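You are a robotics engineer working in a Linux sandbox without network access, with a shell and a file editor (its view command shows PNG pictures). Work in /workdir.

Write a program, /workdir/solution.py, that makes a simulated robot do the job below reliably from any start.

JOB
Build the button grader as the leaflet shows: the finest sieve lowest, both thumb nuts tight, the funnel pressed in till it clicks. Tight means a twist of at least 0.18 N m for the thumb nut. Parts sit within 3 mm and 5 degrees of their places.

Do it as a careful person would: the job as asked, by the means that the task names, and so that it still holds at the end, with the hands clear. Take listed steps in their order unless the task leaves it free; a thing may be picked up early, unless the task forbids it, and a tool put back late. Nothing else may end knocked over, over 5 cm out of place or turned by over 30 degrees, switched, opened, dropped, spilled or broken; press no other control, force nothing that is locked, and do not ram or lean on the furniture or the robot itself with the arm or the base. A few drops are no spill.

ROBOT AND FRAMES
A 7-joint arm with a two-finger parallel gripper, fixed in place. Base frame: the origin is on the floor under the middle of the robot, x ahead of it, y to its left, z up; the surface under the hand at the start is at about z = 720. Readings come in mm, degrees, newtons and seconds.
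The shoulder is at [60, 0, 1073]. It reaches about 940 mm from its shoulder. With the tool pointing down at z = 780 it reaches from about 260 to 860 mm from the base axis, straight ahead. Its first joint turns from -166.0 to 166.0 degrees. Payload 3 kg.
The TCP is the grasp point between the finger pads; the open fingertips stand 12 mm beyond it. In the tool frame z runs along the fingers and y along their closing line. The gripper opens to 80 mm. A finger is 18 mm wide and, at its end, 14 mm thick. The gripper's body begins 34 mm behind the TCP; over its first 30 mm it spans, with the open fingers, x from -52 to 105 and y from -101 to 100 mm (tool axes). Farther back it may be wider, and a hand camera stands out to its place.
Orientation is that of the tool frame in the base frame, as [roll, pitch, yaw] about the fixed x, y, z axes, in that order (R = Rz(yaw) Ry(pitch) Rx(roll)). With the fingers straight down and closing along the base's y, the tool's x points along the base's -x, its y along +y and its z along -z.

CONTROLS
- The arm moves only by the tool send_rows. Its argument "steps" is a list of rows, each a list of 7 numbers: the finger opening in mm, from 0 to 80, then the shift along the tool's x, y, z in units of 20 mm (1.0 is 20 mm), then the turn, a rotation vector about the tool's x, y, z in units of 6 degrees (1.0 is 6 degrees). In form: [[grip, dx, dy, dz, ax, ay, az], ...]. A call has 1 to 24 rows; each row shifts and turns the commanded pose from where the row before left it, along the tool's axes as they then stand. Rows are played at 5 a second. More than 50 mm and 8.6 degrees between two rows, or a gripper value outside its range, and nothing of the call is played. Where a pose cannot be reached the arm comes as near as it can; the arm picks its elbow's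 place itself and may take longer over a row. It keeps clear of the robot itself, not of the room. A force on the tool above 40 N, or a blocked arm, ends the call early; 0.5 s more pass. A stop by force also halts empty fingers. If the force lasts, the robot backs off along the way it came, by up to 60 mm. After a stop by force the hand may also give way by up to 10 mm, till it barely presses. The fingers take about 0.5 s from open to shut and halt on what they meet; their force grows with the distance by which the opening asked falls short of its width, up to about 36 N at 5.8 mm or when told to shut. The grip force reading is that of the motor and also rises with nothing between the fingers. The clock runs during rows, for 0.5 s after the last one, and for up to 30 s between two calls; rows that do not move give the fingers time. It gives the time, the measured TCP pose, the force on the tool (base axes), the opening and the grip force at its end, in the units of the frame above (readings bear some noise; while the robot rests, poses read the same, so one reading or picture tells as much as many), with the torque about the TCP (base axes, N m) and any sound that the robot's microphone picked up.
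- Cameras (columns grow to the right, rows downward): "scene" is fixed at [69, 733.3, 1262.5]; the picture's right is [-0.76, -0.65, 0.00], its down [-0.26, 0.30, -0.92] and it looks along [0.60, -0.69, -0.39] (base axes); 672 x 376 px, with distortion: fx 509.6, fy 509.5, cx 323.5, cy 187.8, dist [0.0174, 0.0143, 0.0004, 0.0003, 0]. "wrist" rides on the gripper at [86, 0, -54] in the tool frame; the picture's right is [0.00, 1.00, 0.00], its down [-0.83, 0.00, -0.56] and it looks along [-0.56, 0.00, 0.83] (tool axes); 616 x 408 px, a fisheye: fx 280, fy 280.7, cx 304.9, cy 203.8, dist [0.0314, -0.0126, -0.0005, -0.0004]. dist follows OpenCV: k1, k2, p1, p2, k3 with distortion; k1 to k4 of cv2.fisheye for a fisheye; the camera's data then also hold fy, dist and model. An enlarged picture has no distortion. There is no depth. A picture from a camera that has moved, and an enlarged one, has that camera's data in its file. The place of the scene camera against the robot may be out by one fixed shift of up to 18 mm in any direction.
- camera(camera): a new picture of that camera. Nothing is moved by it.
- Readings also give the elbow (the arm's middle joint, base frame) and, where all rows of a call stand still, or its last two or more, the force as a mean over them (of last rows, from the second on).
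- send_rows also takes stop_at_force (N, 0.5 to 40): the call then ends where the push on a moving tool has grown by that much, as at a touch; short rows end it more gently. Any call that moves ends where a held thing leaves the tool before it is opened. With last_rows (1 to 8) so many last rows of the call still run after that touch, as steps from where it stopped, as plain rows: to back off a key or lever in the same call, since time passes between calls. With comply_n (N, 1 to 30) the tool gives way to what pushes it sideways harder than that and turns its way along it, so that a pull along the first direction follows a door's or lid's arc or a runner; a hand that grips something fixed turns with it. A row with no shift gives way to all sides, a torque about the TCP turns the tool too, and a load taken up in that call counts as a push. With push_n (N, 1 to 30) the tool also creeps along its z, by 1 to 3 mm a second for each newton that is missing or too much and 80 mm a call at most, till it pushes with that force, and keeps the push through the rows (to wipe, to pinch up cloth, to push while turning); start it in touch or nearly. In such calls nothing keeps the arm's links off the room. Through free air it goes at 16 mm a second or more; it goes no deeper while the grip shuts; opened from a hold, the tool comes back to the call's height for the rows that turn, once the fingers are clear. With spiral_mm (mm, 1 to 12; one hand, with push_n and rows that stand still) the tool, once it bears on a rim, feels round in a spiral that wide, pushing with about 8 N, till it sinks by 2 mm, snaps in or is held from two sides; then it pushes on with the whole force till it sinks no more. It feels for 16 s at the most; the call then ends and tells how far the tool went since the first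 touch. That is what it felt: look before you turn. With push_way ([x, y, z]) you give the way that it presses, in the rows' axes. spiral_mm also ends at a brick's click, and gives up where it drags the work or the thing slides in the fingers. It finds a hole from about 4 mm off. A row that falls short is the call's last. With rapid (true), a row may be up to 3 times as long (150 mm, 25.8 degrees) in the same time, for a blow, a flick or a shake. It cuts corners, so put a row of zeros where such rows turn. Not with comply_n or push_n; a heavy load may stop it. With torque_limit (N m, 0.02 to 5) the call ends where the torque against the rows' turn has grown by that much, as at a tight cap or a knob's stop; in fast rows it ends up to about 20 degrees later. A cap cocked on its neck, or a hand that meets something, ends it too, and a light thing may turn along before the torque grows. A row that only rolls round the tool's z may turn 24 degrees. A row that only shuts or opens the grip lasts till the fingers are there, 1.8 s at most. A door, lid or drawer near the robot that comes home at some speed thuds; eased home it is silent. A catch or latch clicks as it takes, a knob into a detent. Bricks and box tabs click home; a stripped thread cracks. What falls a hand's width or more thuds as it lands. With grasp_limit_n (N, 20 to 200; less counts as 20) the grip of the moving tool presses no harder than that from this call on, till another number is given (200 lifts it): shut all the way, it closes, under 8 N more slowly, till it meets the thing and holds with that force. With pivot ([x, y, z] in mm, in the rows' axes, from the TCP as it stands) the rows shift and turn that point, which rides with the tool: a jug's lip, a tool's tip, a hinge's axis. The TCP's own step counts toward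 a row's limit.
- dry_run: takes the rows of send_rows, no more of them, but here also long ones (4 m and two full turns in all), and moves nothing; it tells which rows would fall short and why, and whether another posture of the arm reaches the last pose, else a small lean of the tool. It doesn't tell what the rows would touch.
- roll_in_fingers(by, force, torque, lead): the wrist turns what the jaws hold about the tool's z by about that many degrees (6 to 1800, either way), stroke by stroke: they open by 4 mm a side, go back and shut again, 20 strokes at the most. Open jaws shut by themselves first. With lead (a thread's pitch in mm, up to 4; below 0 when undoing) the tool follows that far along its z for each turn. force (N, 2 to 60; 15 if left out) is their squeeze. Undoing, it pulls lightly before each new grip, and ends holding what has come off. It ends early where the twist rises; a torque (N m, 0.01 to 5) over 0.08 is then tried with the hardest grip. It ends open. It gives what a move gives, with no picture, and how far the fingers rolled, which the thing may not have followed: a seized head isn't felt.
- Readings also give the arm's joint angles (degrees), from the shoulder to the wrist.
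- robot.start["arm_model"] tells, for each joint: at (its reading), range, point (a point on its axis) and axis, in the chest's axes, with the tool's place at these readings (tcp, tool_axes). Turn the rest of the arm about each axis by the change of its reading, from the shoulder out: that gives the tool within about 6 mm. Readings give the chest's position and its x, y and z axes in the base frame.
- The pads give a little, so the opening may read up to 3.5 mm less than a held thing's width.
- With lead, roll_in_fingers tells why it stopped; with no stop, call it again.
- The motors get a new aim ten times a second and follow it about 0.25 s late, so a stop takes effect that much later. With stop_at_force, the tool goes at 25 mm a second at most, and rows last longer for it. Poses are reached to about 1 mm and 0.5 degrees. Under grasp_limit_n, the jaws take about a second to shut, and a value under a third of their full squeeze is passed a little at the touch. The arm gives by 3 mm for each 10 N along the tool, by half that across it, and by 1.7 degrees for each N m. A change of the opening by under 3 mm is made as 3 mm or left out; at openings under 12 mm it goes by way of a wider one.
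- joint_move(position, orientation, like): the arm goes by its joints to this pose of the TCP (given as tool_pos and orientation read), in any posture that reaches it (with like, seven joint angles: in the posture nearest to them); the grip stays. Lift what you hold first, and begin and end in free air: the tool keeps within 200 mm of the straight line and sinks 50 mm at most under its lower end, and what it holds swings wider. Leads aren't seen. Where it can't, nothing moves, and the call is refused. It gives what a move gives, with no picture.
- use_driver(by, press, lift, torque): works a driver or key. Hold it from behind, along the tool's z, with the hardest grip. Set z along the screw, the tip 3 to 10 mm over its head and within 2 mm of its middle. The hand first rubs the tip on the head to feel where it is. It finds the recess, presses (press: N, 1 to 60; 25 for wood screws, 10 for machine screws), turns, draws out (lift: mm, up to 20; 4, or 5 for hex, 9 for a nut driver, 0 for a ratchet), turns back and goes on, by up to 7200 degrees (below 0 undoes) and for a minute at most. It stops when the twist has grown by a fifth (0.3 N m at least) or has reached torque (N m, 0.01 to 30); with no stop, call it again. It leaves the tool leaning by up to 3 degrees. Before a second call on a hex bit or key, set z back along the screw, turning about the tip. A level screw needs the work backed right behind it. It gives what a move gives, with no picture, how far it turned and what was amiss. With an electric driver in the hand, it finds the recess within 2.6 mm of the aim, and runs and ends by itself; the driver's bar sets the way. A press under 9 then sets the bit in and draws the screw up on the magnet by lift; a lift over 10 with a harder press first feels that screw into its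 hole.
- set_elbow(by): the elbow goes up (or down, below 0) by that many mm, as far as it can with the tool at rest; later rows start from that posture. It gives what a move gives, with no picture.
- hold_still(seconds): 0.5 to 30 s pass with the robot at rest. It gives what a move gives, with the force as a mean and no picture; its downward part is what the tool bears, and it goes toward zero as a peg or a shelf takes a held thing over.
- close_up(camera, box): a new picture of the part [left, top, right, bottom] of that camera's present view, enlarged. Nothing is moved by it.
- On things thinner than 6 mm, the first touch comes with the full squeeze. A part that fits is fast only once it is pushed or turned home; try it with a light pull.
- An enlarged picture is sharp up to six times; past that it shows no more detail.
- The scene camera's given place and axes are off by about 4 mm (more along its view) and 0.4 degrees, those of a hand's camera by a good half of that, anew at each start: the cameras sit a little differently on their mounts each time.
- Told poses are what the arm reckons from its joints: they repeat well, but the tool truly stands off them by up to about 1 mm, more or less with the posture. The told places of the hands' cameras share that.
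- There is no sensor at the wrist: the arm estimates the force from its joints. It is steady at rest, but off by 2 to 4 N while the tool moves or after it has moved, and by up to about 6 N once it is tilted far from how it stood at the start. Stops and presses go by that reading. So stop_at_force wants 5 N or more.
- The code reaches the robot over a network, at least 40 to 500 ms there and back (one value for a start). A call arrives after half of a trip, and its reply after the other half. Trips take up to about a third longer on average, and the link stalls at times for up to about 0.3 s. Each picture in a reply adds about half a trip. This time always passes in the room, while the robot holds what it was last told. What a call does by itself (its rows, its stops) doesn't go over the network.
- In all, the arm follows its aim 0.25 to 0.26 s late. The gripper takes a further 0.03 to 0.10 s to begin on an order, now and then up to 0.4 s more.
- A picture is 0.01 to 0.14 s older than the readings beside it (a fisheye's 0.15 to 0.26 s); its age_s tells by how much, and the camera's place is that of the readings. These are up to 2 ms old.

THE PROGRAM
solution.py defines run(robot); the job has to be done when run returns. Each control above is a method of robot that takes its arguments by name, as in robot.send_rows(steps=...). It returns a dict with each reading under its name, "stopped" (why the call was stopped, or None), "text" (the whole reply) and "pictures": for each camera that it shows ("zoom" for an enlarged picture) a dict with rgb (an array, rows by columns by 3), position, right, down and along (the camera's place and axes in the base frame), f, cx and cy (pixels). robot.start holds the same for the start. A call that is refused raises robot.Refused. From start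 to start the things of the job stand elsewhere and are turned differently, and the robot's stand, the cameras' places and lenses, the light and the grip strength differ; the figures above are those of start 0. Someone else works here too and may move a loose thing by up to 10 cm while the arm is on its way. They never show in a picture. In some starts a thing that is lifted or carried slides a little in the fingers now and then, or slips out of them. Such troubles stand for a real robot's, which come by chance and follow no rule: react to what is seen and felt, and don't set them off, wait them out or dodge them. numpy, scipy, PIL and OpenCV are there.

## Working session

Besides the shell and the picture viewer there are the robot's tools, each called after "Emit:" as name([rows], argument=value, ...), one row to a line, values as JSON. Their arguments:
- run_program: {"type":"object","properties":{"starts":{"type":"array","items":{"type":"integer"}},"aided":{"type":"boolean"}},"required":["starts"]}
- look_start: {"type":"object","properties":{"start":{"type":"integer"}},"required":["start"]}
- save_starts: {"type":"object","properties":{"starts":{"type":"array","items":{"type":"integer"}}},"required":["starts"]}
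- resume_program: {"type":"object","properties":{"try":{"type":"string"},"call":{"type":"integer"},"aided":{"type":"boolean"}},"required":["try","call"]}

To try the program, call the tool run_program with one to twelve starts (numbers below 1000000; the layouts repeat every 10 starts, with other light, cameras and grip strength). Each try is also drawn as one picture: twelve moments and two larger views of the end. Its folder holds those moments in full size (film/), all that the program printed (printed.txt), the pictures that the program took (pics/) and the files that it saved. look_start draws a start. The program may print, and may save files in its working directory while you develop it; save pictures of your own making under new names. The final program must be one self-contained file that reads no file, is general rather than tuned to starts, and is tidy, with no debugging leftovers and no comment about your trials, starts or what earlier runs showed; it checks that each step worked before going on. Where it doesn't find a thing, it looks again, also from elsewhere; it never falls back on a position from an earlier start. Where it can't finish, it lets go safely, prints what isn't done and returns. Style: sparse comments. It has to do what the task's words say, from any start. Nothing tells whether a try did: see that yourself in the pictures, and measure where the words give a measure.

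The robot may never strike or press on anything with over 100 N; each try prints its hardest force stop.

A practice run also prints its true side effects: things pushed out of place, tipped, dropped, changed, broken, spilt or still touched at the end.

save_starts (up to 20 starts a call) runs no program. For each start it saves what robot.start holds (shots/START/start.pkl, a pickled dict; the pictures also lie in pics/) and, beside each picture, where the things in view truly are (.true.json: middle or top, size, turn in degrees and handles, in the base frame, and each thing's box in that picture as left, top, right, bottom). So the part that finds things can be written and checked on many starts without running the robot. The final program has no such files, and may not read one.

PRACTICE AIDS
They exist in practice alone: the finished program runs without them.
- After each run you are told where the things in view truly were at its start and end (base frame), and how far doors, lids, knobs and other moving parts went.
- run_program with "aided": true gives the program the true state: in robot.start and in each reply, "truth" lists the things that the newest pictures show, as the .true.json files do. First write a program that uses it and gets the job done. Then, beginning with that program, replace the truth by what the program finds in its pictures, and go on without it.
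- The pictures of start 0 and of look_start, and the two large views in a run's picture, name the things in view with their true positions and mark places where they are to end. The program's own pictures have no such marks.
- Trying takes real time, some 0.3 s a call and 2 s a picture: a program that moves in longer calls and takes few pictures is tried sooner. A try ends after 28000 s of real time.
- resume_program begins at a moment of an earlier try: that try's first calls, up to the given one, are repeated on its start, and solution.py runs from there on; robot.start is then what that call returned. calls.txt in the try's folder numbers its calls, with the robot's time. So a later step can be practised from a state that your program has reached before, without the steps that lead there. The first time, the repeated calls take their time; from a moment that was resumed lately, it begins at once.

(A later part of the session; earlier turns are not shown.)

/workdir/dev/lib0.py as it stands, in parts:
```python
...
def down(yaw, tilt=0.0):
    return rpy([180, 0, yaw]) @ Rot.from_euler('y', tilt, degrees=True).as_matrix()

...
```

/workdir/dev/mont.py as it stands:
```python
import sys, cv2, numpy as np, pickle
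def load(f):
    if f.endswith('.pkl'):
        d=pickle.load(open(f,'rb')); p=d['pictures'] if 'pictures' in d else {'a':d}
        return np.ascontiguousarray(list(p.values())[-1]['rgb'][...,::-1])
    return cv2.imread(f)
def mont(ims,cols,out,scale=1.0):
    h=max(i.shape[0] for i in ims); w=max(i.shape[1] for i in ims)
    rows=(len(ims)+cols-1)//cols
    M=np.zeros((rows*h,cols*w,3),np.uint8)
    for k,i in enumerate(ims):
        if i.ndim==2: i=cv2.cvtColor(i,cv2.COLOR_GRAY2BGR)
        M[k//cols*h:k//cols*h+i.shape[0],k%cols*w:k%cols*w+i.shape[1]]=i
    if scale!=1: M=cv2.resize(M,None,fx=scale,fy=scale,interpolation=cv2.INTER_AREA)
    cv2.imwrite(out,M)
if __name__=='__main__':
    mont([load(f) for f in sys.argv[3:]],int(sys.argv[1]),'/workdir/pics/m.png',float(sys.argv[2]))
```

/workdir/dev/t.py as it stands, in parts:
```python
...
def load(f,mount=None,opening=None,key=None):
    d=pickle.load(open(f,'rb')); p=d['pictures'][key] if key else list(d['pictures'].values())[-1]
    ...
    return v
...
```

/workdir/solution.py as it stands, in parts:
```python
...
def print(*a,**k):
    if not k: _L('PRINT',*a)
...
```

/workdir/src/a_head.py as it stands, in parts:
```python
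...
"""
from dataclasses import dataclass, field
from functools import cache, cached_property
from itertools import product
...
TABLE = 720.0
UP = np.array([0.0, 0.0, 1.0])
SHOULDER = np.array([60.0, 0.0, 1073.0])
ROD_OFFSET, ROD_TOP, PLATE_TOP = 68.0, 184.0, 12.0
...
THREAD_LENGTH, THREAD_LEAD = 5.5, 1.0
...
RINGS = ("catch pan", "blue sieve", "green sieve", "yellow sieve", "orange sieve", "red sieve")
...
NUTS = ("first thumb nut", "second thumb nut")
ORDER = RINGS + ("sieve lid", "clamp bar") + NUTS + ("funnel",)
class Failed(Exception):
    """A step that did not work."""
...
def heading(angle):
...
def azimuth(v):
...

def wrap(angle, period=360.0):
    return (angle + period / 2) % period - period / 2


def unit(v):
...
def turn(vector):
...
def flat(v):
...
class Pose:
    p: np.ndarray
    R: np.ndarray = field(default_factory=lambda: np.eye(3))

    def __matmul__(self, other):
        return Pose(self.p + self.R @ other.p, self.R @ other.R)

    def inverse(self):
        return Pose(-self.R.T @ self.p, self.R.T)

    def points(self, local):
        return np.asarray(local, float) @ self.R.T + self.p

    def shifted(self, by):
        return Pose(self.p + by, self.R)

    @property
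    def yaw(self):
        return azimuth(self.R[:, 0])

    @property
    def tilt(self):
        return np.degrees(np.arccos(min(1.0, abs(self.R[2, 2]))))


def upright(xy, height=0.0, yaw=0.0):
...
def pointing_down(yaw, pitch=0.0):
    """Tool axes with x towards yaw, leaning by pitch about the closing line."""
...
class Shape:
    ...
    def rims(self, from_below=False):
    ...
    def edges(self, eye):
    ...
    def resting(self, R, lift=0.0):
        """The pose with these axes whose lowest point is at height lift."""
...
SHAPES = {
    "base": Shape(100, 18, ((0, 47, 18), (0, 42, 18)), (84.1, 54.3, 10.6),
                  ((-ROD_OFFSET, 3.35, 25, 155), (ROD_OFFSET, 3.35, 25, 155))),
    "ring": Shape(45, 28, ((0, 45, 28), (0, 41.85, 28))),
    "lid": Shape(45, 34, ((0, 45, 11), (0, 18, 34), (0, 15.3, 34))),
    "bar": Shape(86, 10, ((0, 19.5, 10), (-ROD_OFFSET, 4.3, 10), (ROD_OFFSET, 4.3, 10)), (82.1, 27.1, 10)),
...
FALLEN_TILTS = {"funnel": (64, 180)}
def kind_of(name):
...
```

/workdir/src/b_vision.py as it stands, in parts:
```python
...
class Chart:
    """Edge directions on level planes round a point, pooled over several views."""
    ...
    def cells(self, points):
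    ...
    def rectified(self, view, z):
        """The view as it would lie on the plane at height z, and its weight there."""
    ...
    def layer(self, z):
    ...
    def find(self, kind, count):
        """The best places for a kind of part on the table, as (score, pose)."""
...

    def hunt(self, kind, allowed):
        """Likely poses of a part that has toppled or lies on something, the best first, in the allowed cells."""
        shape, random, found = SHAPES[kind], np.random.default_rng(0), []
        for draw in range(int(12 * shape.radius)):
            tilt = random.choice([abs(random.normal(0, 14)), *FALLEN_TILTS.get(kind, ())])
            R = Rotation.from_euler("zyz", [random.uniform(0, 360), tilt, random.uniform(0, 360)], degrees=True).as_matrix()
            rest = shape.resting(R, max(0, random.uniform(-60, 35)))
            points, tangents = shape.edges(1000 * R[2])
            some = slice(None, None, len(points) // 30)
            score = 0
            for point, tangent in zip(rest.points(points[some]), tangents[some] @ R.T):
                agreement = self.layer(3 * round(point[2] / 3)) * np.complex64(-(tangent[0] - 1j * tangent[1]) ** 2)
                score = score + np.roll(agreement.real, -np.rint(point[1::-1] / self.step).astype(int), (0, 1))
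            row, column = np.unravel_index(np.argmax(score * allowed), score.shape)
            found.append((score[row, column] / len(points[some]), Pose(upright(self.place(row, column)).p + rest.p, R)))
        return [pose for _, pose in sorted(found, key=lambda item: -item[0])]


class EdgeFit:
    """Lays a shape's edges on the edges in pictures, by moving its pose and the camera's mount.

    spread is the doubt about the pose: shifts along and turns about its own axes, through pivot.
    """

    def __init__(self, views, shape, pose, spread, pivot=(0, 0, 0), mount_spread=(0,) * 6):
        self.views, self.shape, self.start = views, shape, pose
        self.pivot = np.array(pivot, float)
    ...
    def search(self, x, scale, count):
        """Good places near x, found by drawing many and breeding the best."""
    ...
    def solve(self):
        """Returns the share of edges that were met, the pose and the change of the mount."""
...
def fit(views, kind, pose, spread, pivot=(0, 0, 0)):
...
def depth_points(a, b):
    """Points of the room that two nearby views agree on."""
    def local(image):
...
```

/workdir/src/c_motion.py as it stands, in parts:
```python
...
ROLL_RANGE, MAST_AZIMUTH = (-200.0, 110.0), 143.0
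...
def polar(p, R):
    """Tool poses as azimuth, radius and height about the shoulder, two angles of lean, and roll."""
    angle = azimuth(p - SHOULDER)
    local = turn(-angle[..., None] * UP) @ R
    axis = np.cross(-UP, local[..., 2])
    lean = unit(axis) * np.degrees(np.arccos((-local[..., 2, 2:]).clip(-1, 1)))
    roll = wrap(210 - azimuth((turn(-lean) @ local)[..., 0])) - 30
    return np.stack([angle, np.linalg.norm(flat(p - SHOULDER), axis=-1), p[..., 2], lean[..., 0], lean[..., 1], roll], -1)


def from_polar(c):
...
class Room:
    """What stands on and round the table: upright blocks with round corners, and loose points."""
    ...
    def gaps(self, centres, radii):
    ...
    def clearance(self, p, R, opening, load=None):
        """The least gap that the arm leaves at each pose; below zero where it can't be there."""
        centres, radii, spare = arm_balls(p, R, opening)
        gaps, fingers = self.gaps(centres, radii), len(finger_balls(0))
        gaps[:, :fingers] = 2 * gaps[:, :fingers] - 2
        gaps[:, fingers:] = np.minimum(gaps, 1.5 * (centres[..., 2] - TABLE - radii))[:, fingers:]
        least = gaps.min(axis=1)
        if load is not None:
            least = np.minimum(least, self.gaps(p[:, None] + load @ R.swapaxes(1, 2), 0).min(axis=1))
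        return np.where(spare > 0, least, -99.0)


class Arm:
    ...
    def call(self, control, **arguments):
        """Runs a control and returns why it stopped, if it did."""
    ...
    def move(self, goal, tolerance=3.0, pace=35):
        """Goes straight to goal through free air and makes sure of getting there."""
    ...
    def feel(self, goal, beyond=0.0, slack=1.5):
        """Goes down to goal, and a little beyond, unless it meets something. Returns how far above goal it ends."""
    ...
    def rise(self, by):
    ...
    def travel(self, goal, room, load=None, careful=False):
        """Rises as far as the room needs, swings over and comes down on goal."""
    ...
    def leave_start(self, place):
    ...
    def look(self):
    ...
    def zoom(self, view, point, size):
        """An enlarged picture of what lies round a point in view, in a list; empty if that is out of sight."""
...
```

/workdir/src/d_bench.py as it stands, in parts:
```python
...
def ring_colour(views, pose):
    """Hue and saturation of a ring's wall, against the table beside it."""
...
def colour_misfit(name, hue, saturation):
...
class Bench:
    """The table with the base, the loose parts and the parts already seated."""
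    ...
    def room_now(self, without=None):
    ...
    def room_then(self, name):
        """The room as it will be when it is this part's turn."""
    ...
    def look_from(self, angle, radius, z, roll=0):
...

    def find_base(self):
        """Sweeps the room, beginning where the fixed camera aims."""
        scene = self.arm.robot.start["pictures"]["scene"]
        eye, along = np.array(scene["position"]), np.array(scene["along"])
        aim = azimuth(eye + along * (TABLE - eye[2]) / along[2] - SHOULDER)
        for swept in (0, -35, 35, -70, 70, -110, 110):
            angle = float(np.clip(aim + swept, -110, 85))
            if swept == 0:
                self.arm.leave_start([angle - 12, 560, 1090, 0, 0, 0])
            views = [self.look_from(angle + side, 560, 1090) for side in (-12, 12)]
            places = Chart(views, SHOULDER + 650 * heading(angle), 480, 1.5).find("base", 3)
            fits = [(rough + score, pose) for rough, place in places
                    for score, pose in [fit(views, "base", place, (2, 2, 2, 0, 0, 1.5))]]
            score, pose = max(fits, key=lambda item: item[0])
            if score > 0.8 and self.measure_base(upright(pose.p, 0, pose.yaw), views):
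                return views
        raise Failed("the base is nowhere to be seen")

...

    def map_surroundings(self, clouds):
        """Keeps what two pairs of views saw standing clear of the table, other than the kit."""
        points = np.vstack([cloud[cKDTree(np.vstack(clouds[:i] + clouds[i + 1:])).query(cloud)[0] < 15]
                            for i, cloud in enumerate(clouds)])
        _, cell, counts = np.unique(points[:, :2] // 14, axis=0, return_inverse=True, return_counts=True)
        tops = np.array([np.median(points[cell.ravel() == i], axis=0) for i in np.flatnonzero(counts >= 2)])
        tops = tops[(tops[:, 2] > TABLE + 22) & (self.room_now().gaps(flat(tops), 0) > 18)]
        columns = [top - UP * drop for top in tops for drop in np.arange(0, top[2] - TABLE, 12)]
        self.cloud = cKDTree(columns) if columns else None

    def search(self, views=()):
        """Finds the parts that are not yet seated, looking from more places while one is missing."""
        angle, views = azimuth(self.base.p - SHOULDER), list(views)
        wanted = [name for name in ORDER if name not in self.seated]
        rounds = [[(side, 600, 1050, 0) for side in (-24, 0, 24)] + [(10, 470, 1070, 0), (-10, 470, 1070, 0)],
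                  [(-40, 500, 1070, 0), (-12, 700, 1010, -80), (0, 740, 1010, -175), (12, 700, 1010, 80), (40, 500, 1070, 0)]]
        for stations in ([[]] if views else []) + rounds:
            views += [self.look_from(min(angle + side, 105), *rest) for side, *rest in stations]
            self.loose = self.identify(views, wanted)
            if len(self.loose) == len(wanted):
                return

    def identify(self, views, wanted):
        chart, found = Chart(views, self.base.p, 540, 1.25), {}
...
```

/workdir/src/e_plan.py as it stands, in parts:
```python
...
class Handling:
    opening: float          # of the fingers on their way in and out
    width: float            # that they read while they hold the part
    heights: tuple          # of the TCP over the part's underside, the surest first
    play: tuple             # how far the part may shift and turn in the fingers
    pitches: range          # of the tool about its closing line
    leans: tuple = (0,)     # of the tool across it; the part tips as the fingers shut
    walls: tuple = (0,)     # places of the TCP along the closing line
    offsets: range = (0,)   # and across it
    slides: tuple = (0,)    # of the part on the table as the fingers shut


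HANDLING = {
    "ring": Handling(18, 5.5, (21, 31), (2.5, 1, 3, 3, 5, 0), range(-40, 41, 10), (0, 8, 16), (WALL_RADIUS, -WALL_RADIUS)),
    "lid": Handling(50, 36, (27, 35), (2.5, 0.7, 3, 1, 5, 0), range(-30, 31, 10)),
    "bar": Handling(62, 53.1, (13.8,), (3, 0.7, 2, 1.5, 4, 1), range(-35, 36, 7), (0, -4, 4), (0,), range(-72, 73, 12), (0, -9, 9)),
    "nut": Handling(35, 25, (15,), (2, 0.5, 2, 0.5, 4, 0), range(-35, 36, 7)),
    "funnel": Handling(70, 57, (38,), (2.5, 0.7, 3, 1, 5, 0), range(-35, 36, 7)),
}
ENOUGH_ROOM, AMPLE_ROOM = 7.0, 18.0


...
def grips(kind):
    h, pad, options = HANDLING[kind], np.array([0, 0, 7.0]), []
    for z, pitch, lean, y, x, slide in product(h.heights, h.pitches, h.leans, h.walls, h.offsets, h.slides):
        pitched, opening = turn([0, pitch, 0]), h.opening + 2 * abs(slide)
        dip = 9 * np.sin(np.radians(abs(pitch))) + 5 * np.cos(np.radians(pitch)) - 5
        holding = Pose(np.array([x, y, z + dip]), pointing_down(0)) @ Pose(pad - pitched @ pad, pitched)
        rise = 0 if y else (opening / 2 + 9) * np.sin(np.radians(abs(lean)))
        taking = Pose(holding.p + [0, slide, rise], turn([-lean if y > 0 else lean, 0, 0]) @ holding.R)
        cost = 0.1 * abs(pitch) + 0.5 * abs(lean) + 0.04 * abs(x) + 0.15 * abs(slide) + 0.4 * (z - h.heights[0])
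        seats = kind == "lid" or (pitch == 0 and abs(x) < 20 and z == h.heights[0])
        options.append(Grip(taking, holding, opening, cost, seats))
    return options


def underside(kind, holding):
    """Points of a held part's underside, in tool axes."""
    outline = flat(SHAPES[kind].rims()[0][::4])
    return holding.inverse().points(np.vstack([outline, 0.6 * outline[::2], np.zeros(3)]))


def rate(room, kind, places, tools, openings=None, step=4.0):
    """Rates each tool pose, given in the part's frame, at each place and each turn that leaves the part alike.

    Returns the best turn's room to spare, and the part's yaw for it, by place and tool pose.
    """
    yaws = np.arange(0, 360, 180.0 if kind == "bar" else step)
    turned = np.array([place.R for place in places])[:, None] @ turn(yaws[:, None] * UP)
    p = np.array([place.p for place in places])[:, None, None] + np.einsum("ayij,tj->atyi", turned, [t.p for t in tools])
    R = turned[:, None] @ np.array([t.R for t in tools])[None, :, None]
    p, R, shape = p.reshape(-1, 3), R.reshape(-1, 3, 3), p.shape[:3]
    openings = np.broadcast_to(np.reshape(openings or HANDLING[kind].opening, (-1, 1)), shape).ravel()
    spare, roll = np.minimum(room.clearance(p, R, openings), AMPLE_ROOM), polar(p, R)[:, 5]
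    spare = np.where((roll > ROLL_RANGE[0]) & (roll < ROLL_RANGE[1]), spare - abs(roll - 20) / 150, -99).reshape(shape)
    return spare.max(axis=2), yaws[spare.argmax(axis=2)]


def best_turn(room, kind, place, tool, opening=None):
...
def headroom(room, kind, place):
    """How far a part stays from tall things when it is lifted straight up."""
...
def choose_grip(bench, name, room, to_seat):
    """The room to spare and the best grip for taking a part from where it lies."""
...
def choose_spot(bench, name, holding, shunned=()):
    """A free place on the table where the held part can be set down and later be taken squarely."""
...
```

```bash
cd /workdir && cp -r src src_v025 && python - <<'EOF'
import re
def sub(f,a,b,n=1):
    s=open(f).read(); assert s.count(a)>=1,(f,a); open(f,'w').write(s.replace(a,b,n))
sub('src/a_head.py','''    @property
    def tilt(self):
        return np.degrees(np.arccos(min(1.0, abs(self.R[2, 2]))))
''','''    @property
    def tilt(self):
        return zenith(self.R[:, 2])
''')
sub('src/a_head.py','''def wrap(angle''','''def zenith(v):
    return np.degrees(np.arccos(np.clip(v[..., 2], -1, 1)))


def wrap(angle''')
sub('src/c_motion.py','''    lean = unit(axis) * np.degrees(np.arccos((-local[..., 2, 2:]).clip(-1, 1)))''','''    lean = unit(axis) * zenith(-local[..., 2])[..., None]''')
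sub('src/c_motion.py','''        gaps[:, :fingers] = 2 * gaps[:, :fingers] - 2
        gaps[:, fingers:] = np.minimum(gaps, 1.5 * (centres[..., 2] - TABLE - radii))[:, fingers:]
''','''        over_table = centres[..., 2] - TABLE - radii
        gaps[:, :fingers] = np.where(over_table > 1, 2 * gaps - 2, -9)[:, :fingers]
        gaps[:, fingers:] = np.minimum(gaps, 1.5 * over_table)[:, fingers:]
''')
# hunt
s=open('src/b_vision.py').read()
i=s.index('    def hunt('); j=s.index('class EdgeFit')
s=s[:i]+'''    def hunt(self, shape, rests, allowed, count):
        """The best poses for a part that lies in one of these ways, somewhere in the allowed cells."""
        found = []
        for rest in rests:
            points, tangents = shape.edges(1000 * rest.R[2])
            some = slice(None, None, len(points) // 30)
            points, normals = rest.points(points[some]), -((tangents[some] @ rest.R.T) @ [1, -1j, 0]) ** 2
            score = sum(np.roll((self.layer(3 * round(point[2] / 3)) * np.complex64(normal)).real,
                                -np.rint(point[1::-1] / self.step).astype(int), (0, 1))
                        for point, normal in zip(points, normals)) * allowed / abs(normals).sum()
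            row, column = np.unravel_index(score.argmax(), score.shape)
            found.append((score[row, column], Pose(upright(self.place(row, column)).p + rest.p, rest.R)))
        chosen = []
        for _, pose in sorted(found, key=lambda item: -item[0]):
            if sum(np.linalg.norm(pose.p - other.p) < 25 for other in chosen) < 3:
                chosen.append(pose)
        return chosen[:count]


'''+s[j:]
open('src/b_vision.py','w').write(s)

s=open('src/d_bench.py').read()
i=s.index('    def find_base('); j=s.index('    def map_surroundings')
s=s[:i]+'''    def look_round(self, point, size):
        """Close views of a point from three sides."""
        views, (angle, radius, z) = [], polar(point, pointing_down(0))[:3]
        for roll in (0, 90, -90):
            p, R = from_polar([angle, np.clip(radius - 20, 330, 740), max(975, z + 150), 0, 0, roll])
            self.travel(Pose(p + 50 * R[:, 0], R))
            view = self.arm.look()
            views += [view, *self.arm.zoom(view, point, size)]
        return views

    def find_base(self):
        """Sweeps the room, beginning where the fixed camera aims."""
        scene = self.arm.robot.start["pictures"]["scene"]
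        eye, along = np.array(scene["position"]), np.array(scene["along"])
        aim = azimuth(eye + along * (TABLE - eye[2]) / along[2] - SHOULDER)
        for swept in (0, -35, 35, -70, 70, -110, 110):
            angle = float(np.clip(aim + swept, -110, 85))
            if swept == 0:
                self.arm.leave_start([angle - 12, 560, 1090, 0, 0, 0])
            views = [self.look_from(angle + side, 560, 1090) for side in (-12, 12)]
            places = Chart(views, SHOULDER + 650 * heading(angle), 480, 1.5).find("base", 3)
            fits = [(rough + score, pose) for rough, place in places
                    for score, pose in [fit(views, "base", place, (2, 2, 2, 0, 0, 1.5))]]
            score, pose = max(fits, key=lambda item: item[0])
            close = self.measure_base(upright(pose.p, 0, pose.yaw)) if score > 0.8 else []
            if close:
                return views + [view for view in close if view.fisheye is not None]
        raise Failed("the base is nowhere to be seen")

    def measure_base(self, guess):
        """Measures the base and how the camera sits on the hand. Returns the views; none where it isn't there."""
        self.base = guess
        views = self.look_round(guess.p + UP * 40, 260)
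        score, pose, mount = EdgeFit(views, SHAPES["base"], guess, (3, 3, 0, 0, 0, 1.5),
                                     mount_spread=(2, 2, 2, 0.3, 0.3, 0.3)).solve()
        if score < 0.45:
            self.base = None
            return []
        self.base = pose
        self.arm.mount += mount
        return views

    def survey(self):
        views = self.find_base()
        angle = azimuth(self.base.p - SHOULDER)
        pairs = [[self.look_from(min(angle + side, 100) + step, 600, 1050) for step in (-2.5, 2.5)] for side in (-24, 0, 24)]
        self.search(views + sum(pairs, []))
        if len(self.loose) < len(ORDER) / 2:
            raise Failed("most parts are nowhere to be seen")
        self.hull = Delaunay([pose.p[:2] for pose in [self.base, *self.loose.values()]])
        self.map_surroundings([depth_points(*pair) for pair in pairs])

'''+s[j:]
s=s.replace("for i in np.flatnonzero(counts >= 2)])\n","for i in np.flatnonzero(counts >= 2)]).reshape(-1, 3)\n")
s=s.replace('''        """Finds the parts that are not yet seated, looking from more places while one is missing."""''','''        """Finds the parts that stand on the table, looking from more places while one is missing. Returns the views."""''')
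s=s.replace('''            if len(self.loose) == len(wanted):
                return
''','''            if len(self.loose) == len(wanted):
                break
        return views
''')
s+='''
    def next_part(self):
        return next((name for name in ORDER if name not in self.seated), None)

    def on_seat(self, name, pose):
        miss = self.seat(name).inverse() @ pose
        # A nut on its rod is never pulled at: it may be on the thread.
        level = name in NUTS or (abs(miss.p[2]) < 2.5 and miss.tilt < 3)
        return level and np.linalg.norm(miss.p[:2]) < 4.5

    def is_new(self, name, pose, views):
        """Whether a shape seen at pose can be this part, rather than one that is known."""
        top = pose.points(UP * SHAPES[kind_of(name)].height)
        if any(np.linalg.norm(top - known.points(UP * SHAPES[kind_of(other)].height)) < 10
               for other, known in {**self.loose, **self.seated}.items()):
            return False
        return name not in RINGS or colour_misfit(name, *ring_colour(views, pose)) < 30

    def likely_poses(self, name, views):
        """Where a part that fell may lie: flat on the table, on its seat, leaning on something or toppled."""
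        kind, shape = kind_of(name), SHAPES[kind_of(name)]
        if name in self.loose:
            yield self.loose.pop(name)
        if name == self.next_part():
            yield self.seat(name)
        random, guesses = np.random.default_rng(0), []
        stack = self.seat(self.next_part()).p[2] - TABLE
        for tilt, floor, reach in [(0, stack, 140), (0, 0, 480)] + [(tilt, 0, 480) for tilt in FALLEN_TILTS.get(kind, ())]:
            chart = Chart(views, self.base.p, reach, np.clip(shape.radius / 18, 1.5, 2.5))
            count = 90 if tilt else int(10 * shape.radius)
            angles = random.uniform(0, 360, (count, 3))
            angles[:, 1] = tilt or random.normal(0, 14, count)
            rests = [shape.resting(R, floor + max(0, random.uniform(-60, 35)))
                     for R in Rotation.from_euler("zyz", angles, degrees=True).as_matrix()]
            guesses += chart.hunt(shape, rests, self.unexplained(chart, floor), 8)
        fits = [fit(views, kind, guess, (2.5, 2.5, 3, 5, 5, 2 * (kind == "bar")), UP * shape.height) for guess in guesses]
        for score, pose in sorted(fits, key=lambda item: -item[0])[:6]:
            if score > 0.3 and self.is_new(name, pose, views):
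                yield pose

    def unexplained(self, chart, floor):
        """The cells of a chart that were seen well, and where nothing known stands."""
        places = np.dstack([chart.place(*np.indices((chart.size, chart.size))), np.full((chart.size,) * 2, TABLE + floor + 25)])
        seen = sum(chart.rectified(view, floor)[1] > 0.1 for view in chart.views) >= 2
        known = [pose.p[:2] for pose in ([self.base] if floor == 0 else []) + list(self.loose.values())]
        clear = cKDTree(np.reshape(known, (-1, 2))).query(places[..., :2], distance_upper_bound=20)[0] > 15
        return seen & clear & (Room([], self.cloud).gaps(places, 0) > 15)

    def locate(self, name, views):
        """The pose of a part however it lies, measured from close by; None where it isn't found."""
        kind, shape = kind_of(name), SHAPES[kind_of(name)]
        for guess in self.likely_poses(name, views):
            close = self.look_round(guess.points(UP * shape.height), 2 * shape.radius + 60)
            score, pose = fit(close, kind, guess, (3, 3, 3, 5, 5, 2 * (kind == "bar")), UP * shape.height)
            if score > 0.5 and self.is_new(name, pose, close):
                return pose
        return None
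'''
open('src/d_bench.py','w').write(s)

s=open('src/e_plan.py').read()
s=s.replace("    pitches: range          #","    pitches: tuple          #").replace("offsets: range = (0,)   #","offsets: tuple = (0,)   #")
s=s.replace('''"funnel": Handling(70, 57, (38,), (2.5, 0.7, 3, 1, 5, 0), range(-35, 36, 7)),''','''"funnel": Handling(70, 57, (38,), (2.5, 0.7, 3, 1, 5, 0), (*range(-35, 36, 7), -138, 138)),''')
s=s.replace("ENOUGH_ROOM, AMPLE_ROOM = 7.0, 18.0","ENOUGH_ROOM, AMPLE_ROOM = 7.0, 18.0\nMOST_LEAN = 40.0")
s=s.replace("        dip = 9 * np.sin(np.radians(abs(pitch))) + 5 * np.cos(np.radians(pitch)) - 5\n","        dip = max(0, 9 * np.sin(np.radians(abs(pitch))) + 5 * np.cos(np.radians(pitch)) - 5)\n")
s=s.replace('''def underside(kind, holding):
    """Points of a held part's underside, in tool axes."""
    outline = flat(SHAPES[kind].rims()[0][::4])
    return holding.inverse().points(np.vstack([outline, 0.6 * outline[::2], np.zeros(3)]))
''','''def underside(kind, holding):
    """Points of a held part's underside, in tool axes."""
    outline = flat(SHAPES[kind].rims()[0][::4])
    return holding.inverse().points(np.vstack([outline, 0.6 * outline[::2], np.zeros(3)]))


def stance(kind, holding):
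    """The tool's pose over a spot when it sets a part down: level, or as near level as the hand can lean."""
    along = holding.R[:, 2]
    excess = zenith(-along) - MOST_LEAN
    return holding if excess < 12 else SHAPES[kind].resting(turn(unit(np.cross(UP, along)) * excess)) @ holding
''')
s=s.replace('''    spare = np.where((roll > ROLL_RANGE[0]) & (roll < ROLL_RANGE[1]), spare - abs(roll - 20) / 150, -99).reshape(shape)
''','''    possible = (roll > ROLL_RANGE[0]) & (roll < ROLL_RANGE[1]) & (zenith(-R[..., 2]) < MOST_LEAN + 12)
    sloping = np.maximum(abs(zenith(R[..., 1]) - 90) - 17, 0)
    spare = np.where(possible, spare - abs(roll - 20) / 150 - sloping, -99).reshape(shape)
''')
open('src/e_plan.py','w').write(s)
EOF
cat > src/f_job.py <<'EOF'


# ---------------------------------------------------------------- the job

HOVER, GOOD_FIT = 60.0, 0.3
SNUG, TIGHT = 0.2, 0.3
APPROACH = {"ring": 20, "lid": 20, "bar": 40, "nut": 19, "funnel": 25}
OVER_NUT = Pose(UP * 16.5, pointing_down(0))


class Job:
    def __init__(self, robot):
        self.arm = Arm(robot)
        self.bench = Bench(self.arm)
        self.held = self.holding = self.last_taken = None
        self.nut_heights, self.tight = dict.fromkeys(NUTS, THREAD_LENGTH), set()

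    def sight(self, name, expected, spread, pivot=(0, 0, 0)):
        """Measures a part near where it is expected; None where it isn't there."""
        shape = SHAPES[kind_of(name)]
        views = [self.arm.look()]
        views += self.arm.zoom(views[0], expected.points(UP * shape.height), 2 * shape.radius + 35)
        for widening in (1, 3):
            score, pose = fit(views, kind_of(name), expected, widening * np.array(spread), pivot)
            if score > GOOD_FIT:
                return pose
        return None

    def holds(self):
        return self.held is not None and self.arm.width > 1.5

    def take(self, name, to_seat):
        arm, bench, kind = self.arm, self.bench, kind_of(name)
        for attempt in range(3):
            room, planned = bench.room_now(without=name), bench.loose[name]
            grip = choose_grip(bench, name, room, to_seat)[1]
            spare, place = best_turn(room, kind, planned, grip.taking, grip.opening)
            if spare < -2:
                raise Failed("there is no room for the hand")
            closing = (place @ grip.holding).R[:, 1]
            back = unit(UP - closing[2] * closing)
            arm.grip(grip.opening)
            bench.travel((place @ grip.taking).shifted(back * HOVER), careful=spare < 12)
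            place = self.sight(name, place, (3, 3, 0, 0, 0, 2 * (kind == "bar")))
            if place is None:
                raise Failed("it is not where it was")
            bench.loose[name] = place
            if np.linalg.norm(place.p - planned.p) < max(4, spare - 4):
                break
        tool, self.last_taken = place @ grip.taking, name
        arm.move(tool.shifted(back * 28), tolerance=1.0, pace=10)
        if arm.feel(tool) > 3.5:
            raise Failed("the hand met something on its way down")
        arm.grip(0)
        if abs(arm.width - HANDLING[kind].width) > 3:
            arm.grip(grip.opening)
            raise Failed("the fingers missed it")
        self.held, self.holding = name, grip.holding
        del bench.loose[name]
        arm.rise(HOVER)
        if headroom(room, kind, place) < 5:
            arm.move(arm.pose.shifted(15 * unit(flat(place.p - bench.base.p))), pace=8)

    def measure_hold(self):
        """Finds how the part really sits in the fingers; False where it can't be made out."""
        if not self.holds():
            raise Failed("it slipped out of the fingers")
        play = HANDLING[kind_of(self.held)].play
        pose = self.sight(self.held, self.arm.pose @ self.holding.inverse(), play, self.holding.points(UP * 6))
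        if pose is not None:
            self.holding = pose.inverse() @ self.arm.pose
        return pose is not None

    def carry_over(self, place, height, room, exact):
        """Brings the held part level and centred over a place; returns the tool's pose for setting it down."""
        arm, kind = self.arm, kind_of(self.held)
        for attempt in range(2):
            spare, turned = best_turn(room, kind, place, stance(kind, self.holding))
            planned = turned @ stance(kind, self.holding)
            self.bench.travel(planned.shifted(UP * (height + 15)), underside(kind, self.holding), spare < 12)
            if not self.measure_hold() and exact:
                raise Failed("it can't be made out in the fingers")
            tool = turned @ stance(kind, self.holding)
            if room.clearance(tool.p[None], tool.R[None], HANDLING[kind].opening)[0] > min(spare - 4, 3):
                break
        else:
            if exact:
                raise Failed("it has slid too far in the fingers")
        arm.move(tool.shifted(UP * height), tolerance=0.6)
        return tool

    def let_go(self):
        self.arm.grip(HANDLING[kind_of(self.held)].opening)
        self.held = None
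        self.arm.rise(HOVER)

    def set_aside(self):
        name, shunned = self.held, []
        while True:
            spot = choose_spot(self.bench, name, stance(kind_of(name), self.holding), shunned)
            shunned.append(spot)
            tool = self.carry_over(spot, 25, self.bench.room_now(), exact=False)
            if self.arm.feel(tool, beyond=4) < 3.5 or len(shunned) == 3:
                break
            self.arm.rise(HOVER)
        lying = self.arm.pose @ self.holding.inverse()
        self.bench.loose[name] = upright(lying.p, 0, lying.yaw)
        self.let_go()

    def lower_onto_seat(self):
        arm, bench, height = self.arm, self.bench, APPROACH[kind_of(self.held)]
        seat = bench.seat(self.held).shifted(UP * self.nut_heights.get(self.held, 0))
        for attempt in range(3):
            tool = self.carry_over(seat, height, bench.room(bench.loose), exact=True)
            if arm.feel(tool, beyond=4, slack=2.5) > 2.5:
                arm.call("send_rows", steps=[[0] * 7] * 4, push_n=8, spiral_mm=3)
                arm.feel(tool, beyond=4, slack=2.5)
            if arm.pose.p[2] - tool.p[2] < 2.5:
                return
            arm.rise(height)
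        raise Failed("it does not go onto its seat")

    def press_home(self, clicks):
        for force in (14, 18, 22, 26, 30, 30):
            if self.arm.clicks == clicks:
                self.arm.call("send_rows", steps=[[0] * 7] * 8, push_n=force)
        if self.arm.clicks == clicks:
            raise Failed("it does not click")

    def turn_nut(self, name, by, torque):
        """Turns a nut down its rod; True where it takes that torque."""
        arm = self.arm
        if self.held is None:
            place = self.bench.seat(name).p + UP * self.nut_heights[name] + OVER_NUT.p
            arm.move(Pose(place, pointing_down(arm.pose.yaw)), tolerance=1.0, pace=15)
        stopped = arm.call("roll_in_fingers", by=by, force=20, torque=torque, lead=THREAD_LEAD)
        arm.opening, self.held = arm.width, None
        self.nut_heights[name] = max(self.nut_heights[name] - THREAD_LEAD * arm.state.get("fingers rolled", 0) / 360, 0)
        return "torque" in (stopped or "")

    def run_down(self, name):
        """Screws a nut down to the bar and no farther: one nut alone would tip it."""
        for half in range(2):
            if self.turn_nut(name, 180 * THREAD_LENGTH / THREAD_LEAD, SNUG):
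                break
        self.arm.rise(HOVER)

    def tighten(self):
        """Turns the nuts by turns until each, one right after the other, takes the torque."""
        arm, bench = self.arm, self.bench
        for name in NUTS[::-1] * 14:
            place = best_turn(bench.room({}), "nut", bench.seat(name), OVER_NUT)[1]
            arm.grip(HANDLING["nut"].opening)
            bench.travel((place @ OVER_NUT).shifted(UP * 45))
            # Near their limit the fingers may slip on a tight nut, which then still takes the lesser torque.
            if self.turn_nut(name, 200, SNUG) and (name in self.tight or self.turn_nut(name, 90, TIGHT)
                                                   or self.turn_nut(name, 90, SNUG)):
                settled = len(self.tight) == len(NUTS) and name in self.tight
                self.tight.add(name)
            else:
                settled = False
                self.tight.discard(name)
            arm.rise(45)
            if settled:
                return
        raise Failed("the nuts do not get tight")

    def install(self, name):
        bench = self.bench
        if name in bench.seated:
            return
        if name not in bench.loose:
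            raise Failed("it is nowhere to be seen")
        self.bring_in(name)
        self.take(name, to_seat=True)
        clicks = self.arm.clicks
        self.lower_onto_seat()
        if name == "funnel":
            self.press_home(clicks)
            bench.seated[name] = bench.seat(name)
            self.let_go()
            return
        if name in NUTS:
            self.run_down(name)
        else:
            self.let_go()
        pose = self.sight(name, bench.seat(name), (1.5, 1.5, 2.5, 2.5, 2.5, 1 * (name == "clamp bar")))
        if pose is None or not bench.on_seat(name, pose):
            raise Failed("it does not sit as it should")
        bench.seated[name] = bench.seat(name)

    def bring_in(self, current):
        """Moves parts that can't be taken squarely where they lie, before the growing stack shuts them in."""
        bench = self.bench
        for name in [name for name in ORDER if name in bench.loose]:
            then = bench.room_then(name)
            square = choose_grip(bench, name, then, True)[0]
            if square >= ENOUGH_ROOM:
                continue
            now, later = (choose_grip(bench, name, room, False)[0] for room in (bench.room_now(without=name), then))
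            if now > square + 1 if name == current else now > max(later + 2, ENOUGH_ROOM):
                self.take(name, to_seat=False)
                self.set_aside()

    def clear_hand(self):
        if self.arm.pose.p[2] < TABLE + ROD_TOP + HOVER:
            self.arm.rise(HOVER)
        if self.holds():
            self.set_aside()
        self.held = None

    def pick_up_fallen(self, views):
        """Stands one part that has fallen badly on a free spot; False where there is none."""
        bench = self.bench
        doubtful = [name for name in ORDER if name not in bench.seated and (name == self.last_taken or name not in bench.loose)]
        for name in sorted(doubtful, key=lambda name: name != self.last_taken):
            pose = bench.locate(name, views)
            if pose is None:
                continue
            if name == bench.next_part() and name != "funnel" and bench.on_seat(name, pose):
                bench.seated[name] = bench.seat(name)
            elif pose.tilt < 3 and pose.p[2] < TABLE + 2.5:
                bench.loose[name] = upright(pose.p, 0, pose.yaw)
            else:
                bench.loose[name] = pose
                self.take(name, to_seat=False)
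                self.set_aside()
                return True
        return False

    def recover(self):
        """Empties the hand and finds out anew where everything is."""
        bench = self.bench
        self.clear_hand()
        if not bench.seated and not (bench.base and bench.measure_base(bench.base)):
            bench.find_base()
        for attempt in range(4):
            if bench.hull is None or not self.pick_up_fallen(bench.search()):
                return

    def persist(self, title, step):
        for attempt in range(8):
            try:
                if attempt:
                    self.recover()
                return step()
            except Failed as trouble:
                print(f"{title}: {trouble}")
        raise Failed(f"giving up at: {title}")

    def build(self):
        self.persist("survey", self.bench.survey)
        for name in ORDER:
            self.persist(name, partial(self.install, name))
            if name == NUTS[-1]:
                self.persist("tightening", self.tighten)


def run(robot):
    job = Job(robot)
    try:
        job.build()
    except Failed as trouble:
        print(trouble)
        with suppress(Failed):
            job.clear_hand()
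    left = [f"fit the {name}" for name in ORDER if name not in job.bench.seated]
    left += [f"tighten the {name}" for name in NUTS if name not in job.tight]
    print("Not done: " + ", ".join(left) if left else "The grader is built.")
EOF
sed -i 's/^from dataclasses import dataclass, field/from contextlib import suppress\nfrom dataclasses import dataclass, field/; s/^from functools import cache, cached_property/from functools import cache, cached_property, partial/' src/a_head.py
python dev/mk.py && python -c "
exec(open('solution.py').read())
for k in HANDLING: print(k,len(grips(k)))
g=[g for g in grips('funnel')][-1]; s=stance('funnel',g.holding); print(s.p,zenith(-s.R[:,2]),(s@g.holding.inverse()).tilt)
"; grep -A22 "^tighten" runs/024_start22/log.txt | cut -c1-330
```

```text
ring 108
lid 14
bar 1287
nut 11
funnel 13
[2.61987969e+01 2.70606672e-15 3.57501623e+01] 40.000000000146436 97.99999999985354
tighten 
  best_turn spare 18 place [643.9 228.4 886.5] grip [ 0.   0.  16.5] tilt 0 roll 19
    963.3 send_rows 8 {} [644.1, 228.5, 947.3] [179.8, -0.1, -178.0] F [-2.0, 3.2, 0.4] w 40.3 0.0 
    964.5 send_rows 3 {} [644.0, 228.4, 902.8] [-179.7, -0.1, -177.9] F [-0.8, 1.6, 1.4] w 40.3 0.1 
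    977.7 roll_in_fingers 0 {'by': 200, 'force': 20, 'torque': 0.2, 'lead': 1.0} [643.9, 228.5, 902.8] [-179.9, 0.0, 163.2] F [0.5, 0.8, -0.9] w 41.3 0.0 ['fingers rolled: 18.0', 'strokes: 2', 'stopped: the twist at the wrist rose to the torque asked for']
    989.9 roll_in_fingers 0 {'by': 90, 'force': 20, 'torque': 0.3, 'lead': 1.0} [643.9, 228.7, 902.8] [-179.9, 0.0, 158.5] F [-3.0, 1.3, -0.5] w 39.4 0.1 ['fingers rolled: 2.0', 'strokes: 2', 'stopped: the twist at the wrist rose to the torque asked for']
    991.1 send_rows 3 {} [644.1, 228.3, 947.9] [-179.9, 0.0, 158.5] F [0.3, -0.3, 0.1] w 39.4 0.1 
  best_turn spare 18 place [643.9  92.4 886.5] grip [ 0.   0.  16.5] tilt 0 roll 21
    992.9 send_rows 6 {} [644.1, 92.9, 948.4] [179.8, 0.1, 167.8] F [-2.4, 3.8, 0.8] w 39.4 0.0 
    994.0 joint_move 0  [644.3, 93.3, 948.6] [179.9, 0.1, 167.8] F [-2.9, 3.1, 0.3] w 39.4 0.2 
    995.4 send_rows 4 {} [643.6, 92.3, 902.9] [179.8, 0.0, 167.8] F [-1.9, 0.6, 0.6] w 39.4 0.1 
    1007.5 roll_in_fingers 0 {'by': 200, 'force': 20, 'torque': 0.2, 'lead': 1.0} [642.8, 92.8, 902.8] [-180.0, 0.1, 165.7] F [-3.2, 0.5, 0.2] w 39.4 0.1 ['fingers rolled: 2.0', 'strokes: 2', 'stopped: the twist at the wrist rose to the torque asked for']
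    1008.3 send_rows 1 {} [644.0, 92.0, 902.4] [-180.0, 0.0, 165.7] F [-3.5, 1.5, 0.0] w 39.4 0.0 
    1025.0 roll_in_fingers 0 {'by': 90, 'force': 20, 'torque': 0.3, 'lead': 1.0} [645.1, 92.0, 902.2] [-179.9, 0.3, 135.9] F [-0.6, 0.4, 2.1] w 40.1 0.1 ['fingers rolled: 90.0', 'strokes: 2']
    1025.9 send_rows 1 {} [643.6, 92.9, 903.3] [179.8, -0.2, 135.9] F [-0.4, 0.4, 1.3] w 40.1 0.0 
    1058.9 roll_in_fingers 0 {'by': 90, 'force': 20, 'torque': 0.2, 'lead': 1.0} [644.9, 92.4, 903.1] [-179.9, 0.1, 125.2] F [-1.1, -0.2, -1.1] w 40.6 0.1 ['fingers rolled: 79.0', 'strokes: 4', 'stopped: the twist at the wrist rose to the torque asked for']
    1060.1 send_rows 3 {} [644.8, 92.0, 948.3] [-179.9, 0.1, 125.2] F [-1.6, 1.5, -1.2] w 40.6 0.1 
take funnel {'to_seat': True}
  best_turn spare 18 place [632.  -20.2 720. ] grip [ 0.  0. 38.] tilt 0 roll 44
    1061.5 send_rows 2 {} [644.9, 92.1, 948.1] [-179.9, 0.1, 125.2] F [-1.4, 1.6, -1.2] w 69.6 0.1 
    1063.3 send_rows 6 {} [632.5, -20.6, 878.5] [180.0, -0.2, 133.8] F [-1.0, 3.0, 0.7] w 69.6 0.0 
    1064.8 send_rows 4 {} [632.0, -19.9, 817.2] [179.9, 0.4, 134.1] F [-0.6, 1.1, 0.7] w 69.6 0.0 
  fit funnel v104 score 0.69 at [635.1 -17.9 720. ] tilt 0.0 change [-0.4 -3.8  0. ] [0. 0. 0.] 0.1s
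```

```bash
cd /workdir && python - <<'EOF'
import glob,re
for f in sorted(glob.glob('/workdir/runs/024_*/log.txt')):
    out=[];on=False
    for l in open(f):
        if l.startswith('run_down'): out.append('|RD')
        if l.startswith('tighten'): out.append('|T'); on=True
        if on and 'best_turn' in l and '886.5' in l: out.append('/')
        if 'roll_in_fingers' in l:
            t=re.search(r"'torque': ([\d.]+)",l)[1]; r=re.search(r'rolled: ([-\d.]+)',l)[1]
            out.append(f"{t}:{float(r):.0f}{'*' if 'rose' in l else ''}{'?' if 'stopped' in l and 'rose to the torque' not in l else ''}")
    print(f.split('/')[-2][4:],' '.join(out))
EOF
```

```text
start14 |RD 0.2:990 0.2:910 |RD 0.2:990 0.2:900 |T / 0.2:200 / 0.2:200 / 0.2:166* 0.3:2* / 0.2:75* 0.3:17*
start20 |RD 0.2:990 0.2:920 |RD 0.2:990 0.2:821* |T / 0.2:11* 0.3:1* / 0.2:200 / 0.2:200 / 0.2:189* 0.3:90 0.2:1*
start21 |RD 0.2:990 0.2:920 |RD 0.2:990 0.2:920 |T / 0.2:200 / 0.2:200 / 0.2:113* 0.3:2* / 0.2:38* 0.3:59*
start22 |RD 0.2:990 0.2:821* |RD 0.2:990 0.2:820* |T / 0.2:18* 0.3:2* / 0.2:2* 0.3:90 0.2:79*
start23 |RD 0.2:990 0.2:846* |RD 0.2:990 0.2:827* |T / 0.2:2* 0.3:90 0.2:11* / 0.2:2* 0.3:90 0.2:2*
start25 |RD 0.2:990 0.2:864* |RD 0.2:990 0.2:811* |T / 0.2:115* 0.3:90 0.2:17* / 0.2:2* 0.3:90 0.2:1*
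start26 |RD 0.2:990 0.2:849* |RD 0.2:990 0.2:849* |T / 0.2:52* 0.3:90 0.2:60* / 0.2:114* 0.3:90 0.2:17*
start27 |RD 0.2:990 0.2:910 |RD 0.2:990 0.2:842* |T / 0.2:2* 0.3:90 0.2:2* / 0.2:200 / 0.2:200 / 0.2:200 / 0.2:132* 0.3:90 0.2:2*
start29 |RD 0.2:990 0.2:920 |RD 0.2:990 0.2:910 |T / 0.2:200 / 0.2:200 / 0.2:166* 0.3:90 0.2:18* / 0.2:75* 0.3:1*
start34 |RD 0.2:990 0.2:842* |RD 0.2:990 0.2:837* |T / 0.2:53* 0.3:90 0.2:2* / 0.2:2* 0.3:90 0.2:12*
start35 |RD 0.2:990 0.2:910 |RD 0.2:990 0.2:920 |T / 0.2:200 / 0.2:200 / 0.2:113* 0.3:2* / 0.2:75* 0.3:17*
start38 |RD 0.2:990 0.2:855* |RD 0.2:990 0.2:920 |T / 0.2:200 / 0.2:11* 0.3:90 0.2:1* / 0.2:200 / 0.2:113* 0.3:90 0.2:2*
```

```bash
cd /workdir && python - <<'EOF'
def sub(f,a,b,n=1):
    s=open(f).read(); assert s.count(a)>=1,(f,a); open(f,'w').write(s.replace(a,b,n))
s=open('src/f_job.py').read()
i=s.index('    def tighten('); j=s.index('    def install(')
s=s[:i]+'''    def tighten(self):
        """Turns the nuts by turns until both take the torque, and the one done first still does."""
        arm, bench, streak = self.arm, self.bench, 0
        for name in NUTS[::-1] * 14:
            place = best_turn(bench.room({}), "nut", bench.seat(name), OVER_NUT)[1]
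            arm.grip(HANDLING["nut"].opening + 5)
            bench.travel((place @ OVER_NUT).shifted(UP * 45))
            # Near their limit the fingers may slip on a tight nut, which then still takes the lesser torque.
            firm = self.turn_nut(name, 200, SNUG) and (
                name in self.tight or self.turn_nut(name, 90, TIGHT) or self.turn_nut(name, 200, SNUG))
            self.tight, streak = (self.tight | {name}, streak + 1) if firm else (self.tight - {name}, 0)
            arm.rise(45)
            if streak == 3:
                return
        raise Failed("the nuts do not get tight")

'''+s[j:]
s=s.replace('''        for widening in (1, 3):
            score, pose = fit(views, kind_of(name), expected, widening * np.array(spread), pivot)
            if score > GOOD_FIT:
                return pose
        return None
''','''        near, far = (fit(views, kind_of(name), expected, widening * np.array(spread), pivot) for widening in (1, 3))
        score, pose = far if far[0] > near[0] + 0.1 else near
        return pose if score > GOOD_FIT else None
''')
open('src/f_job.py','w').write(s)
EOF
cat > dev/t13.py <<'EOF'
import sys,glob,re; sys.path.insert(0,'/workdir/dev')
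from crop import *
from multiprocessing import Pool
np.set_printoptions(precision=1,suppress=True,linewidth=170)
cv2.setNumThreads(1)
def one(f):
    run=f.split('/')[-2]; tags,kind,p,spread,pivot,s,q=pickle.load(open(f,'rb'))
    mode='hand' if np.any(pivot) else 'seat' if spread[0]==1.5 else 'table' if spread[0]==3 else None
    if mode is None: return None
    V=[view(run,t) for t in tags]; p,q=Pose(*p),Pose(*q); sh=SHAPES[kind]
    def sight(p):
        near,far=(fit(V,kind,p,w*np.array(spread),pivot) for w in (1,3))
        return far if far[0]>near[0]+0.1 else near
    err=lambda a:np.linalg.norm(a.p-q.p)+abs(zenith((a.inverse()@q).R[:,2]))*sh.radius/115
    a=sight(p); rng=np.random.default_rng(tags[0]); pv=np.array(pivot,float)
    if mode=='hand':
        R=turn([0,rng.choice([-1,1])*rng.uniform(8,22),0]); pert=q@Pose(pv-R@pv+[rng.uniform(-5,5),0,rng.uniform(-6,6)],R)
    else: pert=q.shifted(heading(rng.uniform(0,360))*rng.uniform(45,70))
    b=sight(pert)
    return (mode,kind,s,a[0],err(a[1]),b[0],err(b[1]))
F=sorted(glob.glob('/workdir/runs/024_start2[0-6]/fit*.pkl'))
with Pool(2) as P: R=[r for r in P.map(one,F) if r]
for k in sorted({r[:2] for r in R}):
    A=np.array([r[2:] for r in R if r[:2]==k])
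    ok=A[:,4]<4
    print(k,len(A),'score',np.percentile(A[:,0],[0,10,50]).round(2).tolist(),'changed',(A[:,2]>0.5).sum(),np.sort(A[:,2])[-2:],'| perturbed found',ok.sum(),'wrong scores',np.sort(A[~ok,3])[::-1][:8].round(2).tolist(),A[~ok,4][np.argsort(-A[~ok,3])][:4])
EOF
python dev/t13.py
```

```text
('hand', 'bar') 12 score [0.72, 0.74, 0.8] changed 0 [0. 0.] | perturbed found 11 wrong scores [0.95] [46.8]
('hand', 'funnel') 7 score [0.8, 0.81, 0.86] changed 0 [0. 0.] | perturbed found 7 wrong scores [] []
('hand', 'lid') 6 score [0.57, 0.58, 0.6] changed 0 [0. 0.] | perturbed found 4 wrong scores [0.45, 0.42] [15.7 17.2]
('hand', 'nut') 16 score [0.54, 0.63, 0.76] changed 0 [0. 0.] | perturbed found 13 wrong scores [0.8, 0.73, 0.71] [4.1 4.6 5. ]
('hand', 'ring') 36 score [0.65, 0.78, 0.93] changed 0 [0. 0.] | perturbed found 35 wrong scores [0.47] [6.5]
('seat', 'bar') 6 score [0.67, 0.67, 0.7] changed 0 [0. 0.] | perturbed found 0 wrong scores [0.39, 0.37, 0.33, 0.27, 0.26, 0.2] [74.1 57.5 63.3 52.6]
('seat', 'funnel') 6 score [0.69, 0.71, 0.76] changed 0 [0. 0.] | perturbed found 0 wrong scores [0.28, 0.28, 0.18, 0.14, 0.08, 0.07] [60.2 65.3 50.  63.6]
('seat', 'lid') 6 score [0.59, 0.59, 0.64] changed 0 [0. 0.] | perturbed found 0 wrong scores [0.2, 0.2, 0.16, 0.09, 0.07, 0.07] [55.6 57.4 63.2 67.2]
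('seat', 'nut') 12 score [0.49, 0.54, 0.55] changed 0 [0. 0.] | perturbed found 0 wrong scores [0.35, 0.26, 0.25, 0.24, 0.22, 0.21, 0.2, 0.13] [52.1 49.5 61.7 70. ]
('seat', 'ring') 36 score [0.71, 0.77, 0.83] changed 0 [0. 0.] | perturbed found 0 wrong scores [0.31, 0.23, 0.22, 0.2, 0.19, 0.18, 0.18, 0.17] [72.9 76.6 71.3 48.3]
('table', 'bar') 13 score [0.78, 0.83, 0.86] changed 0 [0. 0.] | perturbed found 0 wrong scores [0.42, 0.4, 0.35, 0.33, 0.31, 0.3, 0.23, 0.22] [52.6 52.4 25.  63. ]
('table', 'funnel') 7 score [0.52, 0.57, 0.74] changed 0 [0. 0.] | perturbed found 0 wrong scores [0.15, 0.11, 0.09, 0.06, 0.04, 0.04, 0.04] [55.7 55.8 54.9 55.7]
('table', 'lid') 7 score [0.48, 0.55, 0.62] changed 0 [0. 0.] | perturbed found 0 wrong scores [0.06, 0.06, 0.04, 0.04, 0.03, 0.03, 0.02] [56.9 66.5 66.  56.2]
('table', 'nut') 18 score [0.51, 0.56, 0.61] changed 0 [0. 0.] | perturbed found 0 wrong scores [0.21, 0.2, 0.15, 0.14, 0.07, 0.06, 0.06, 0.05] [65.9 88.2 83.4 16.2]
('table', 'ring') 39 score [0.02, 0.59, 0.8] changed 0 [0. 0.] | perturbed found 0 wrong scores [0.27, 0.2, 0.18, 0.13, 0.13, 0.12, 0.12, 0.12] [86.6 82.3 79.9 49.5]
```

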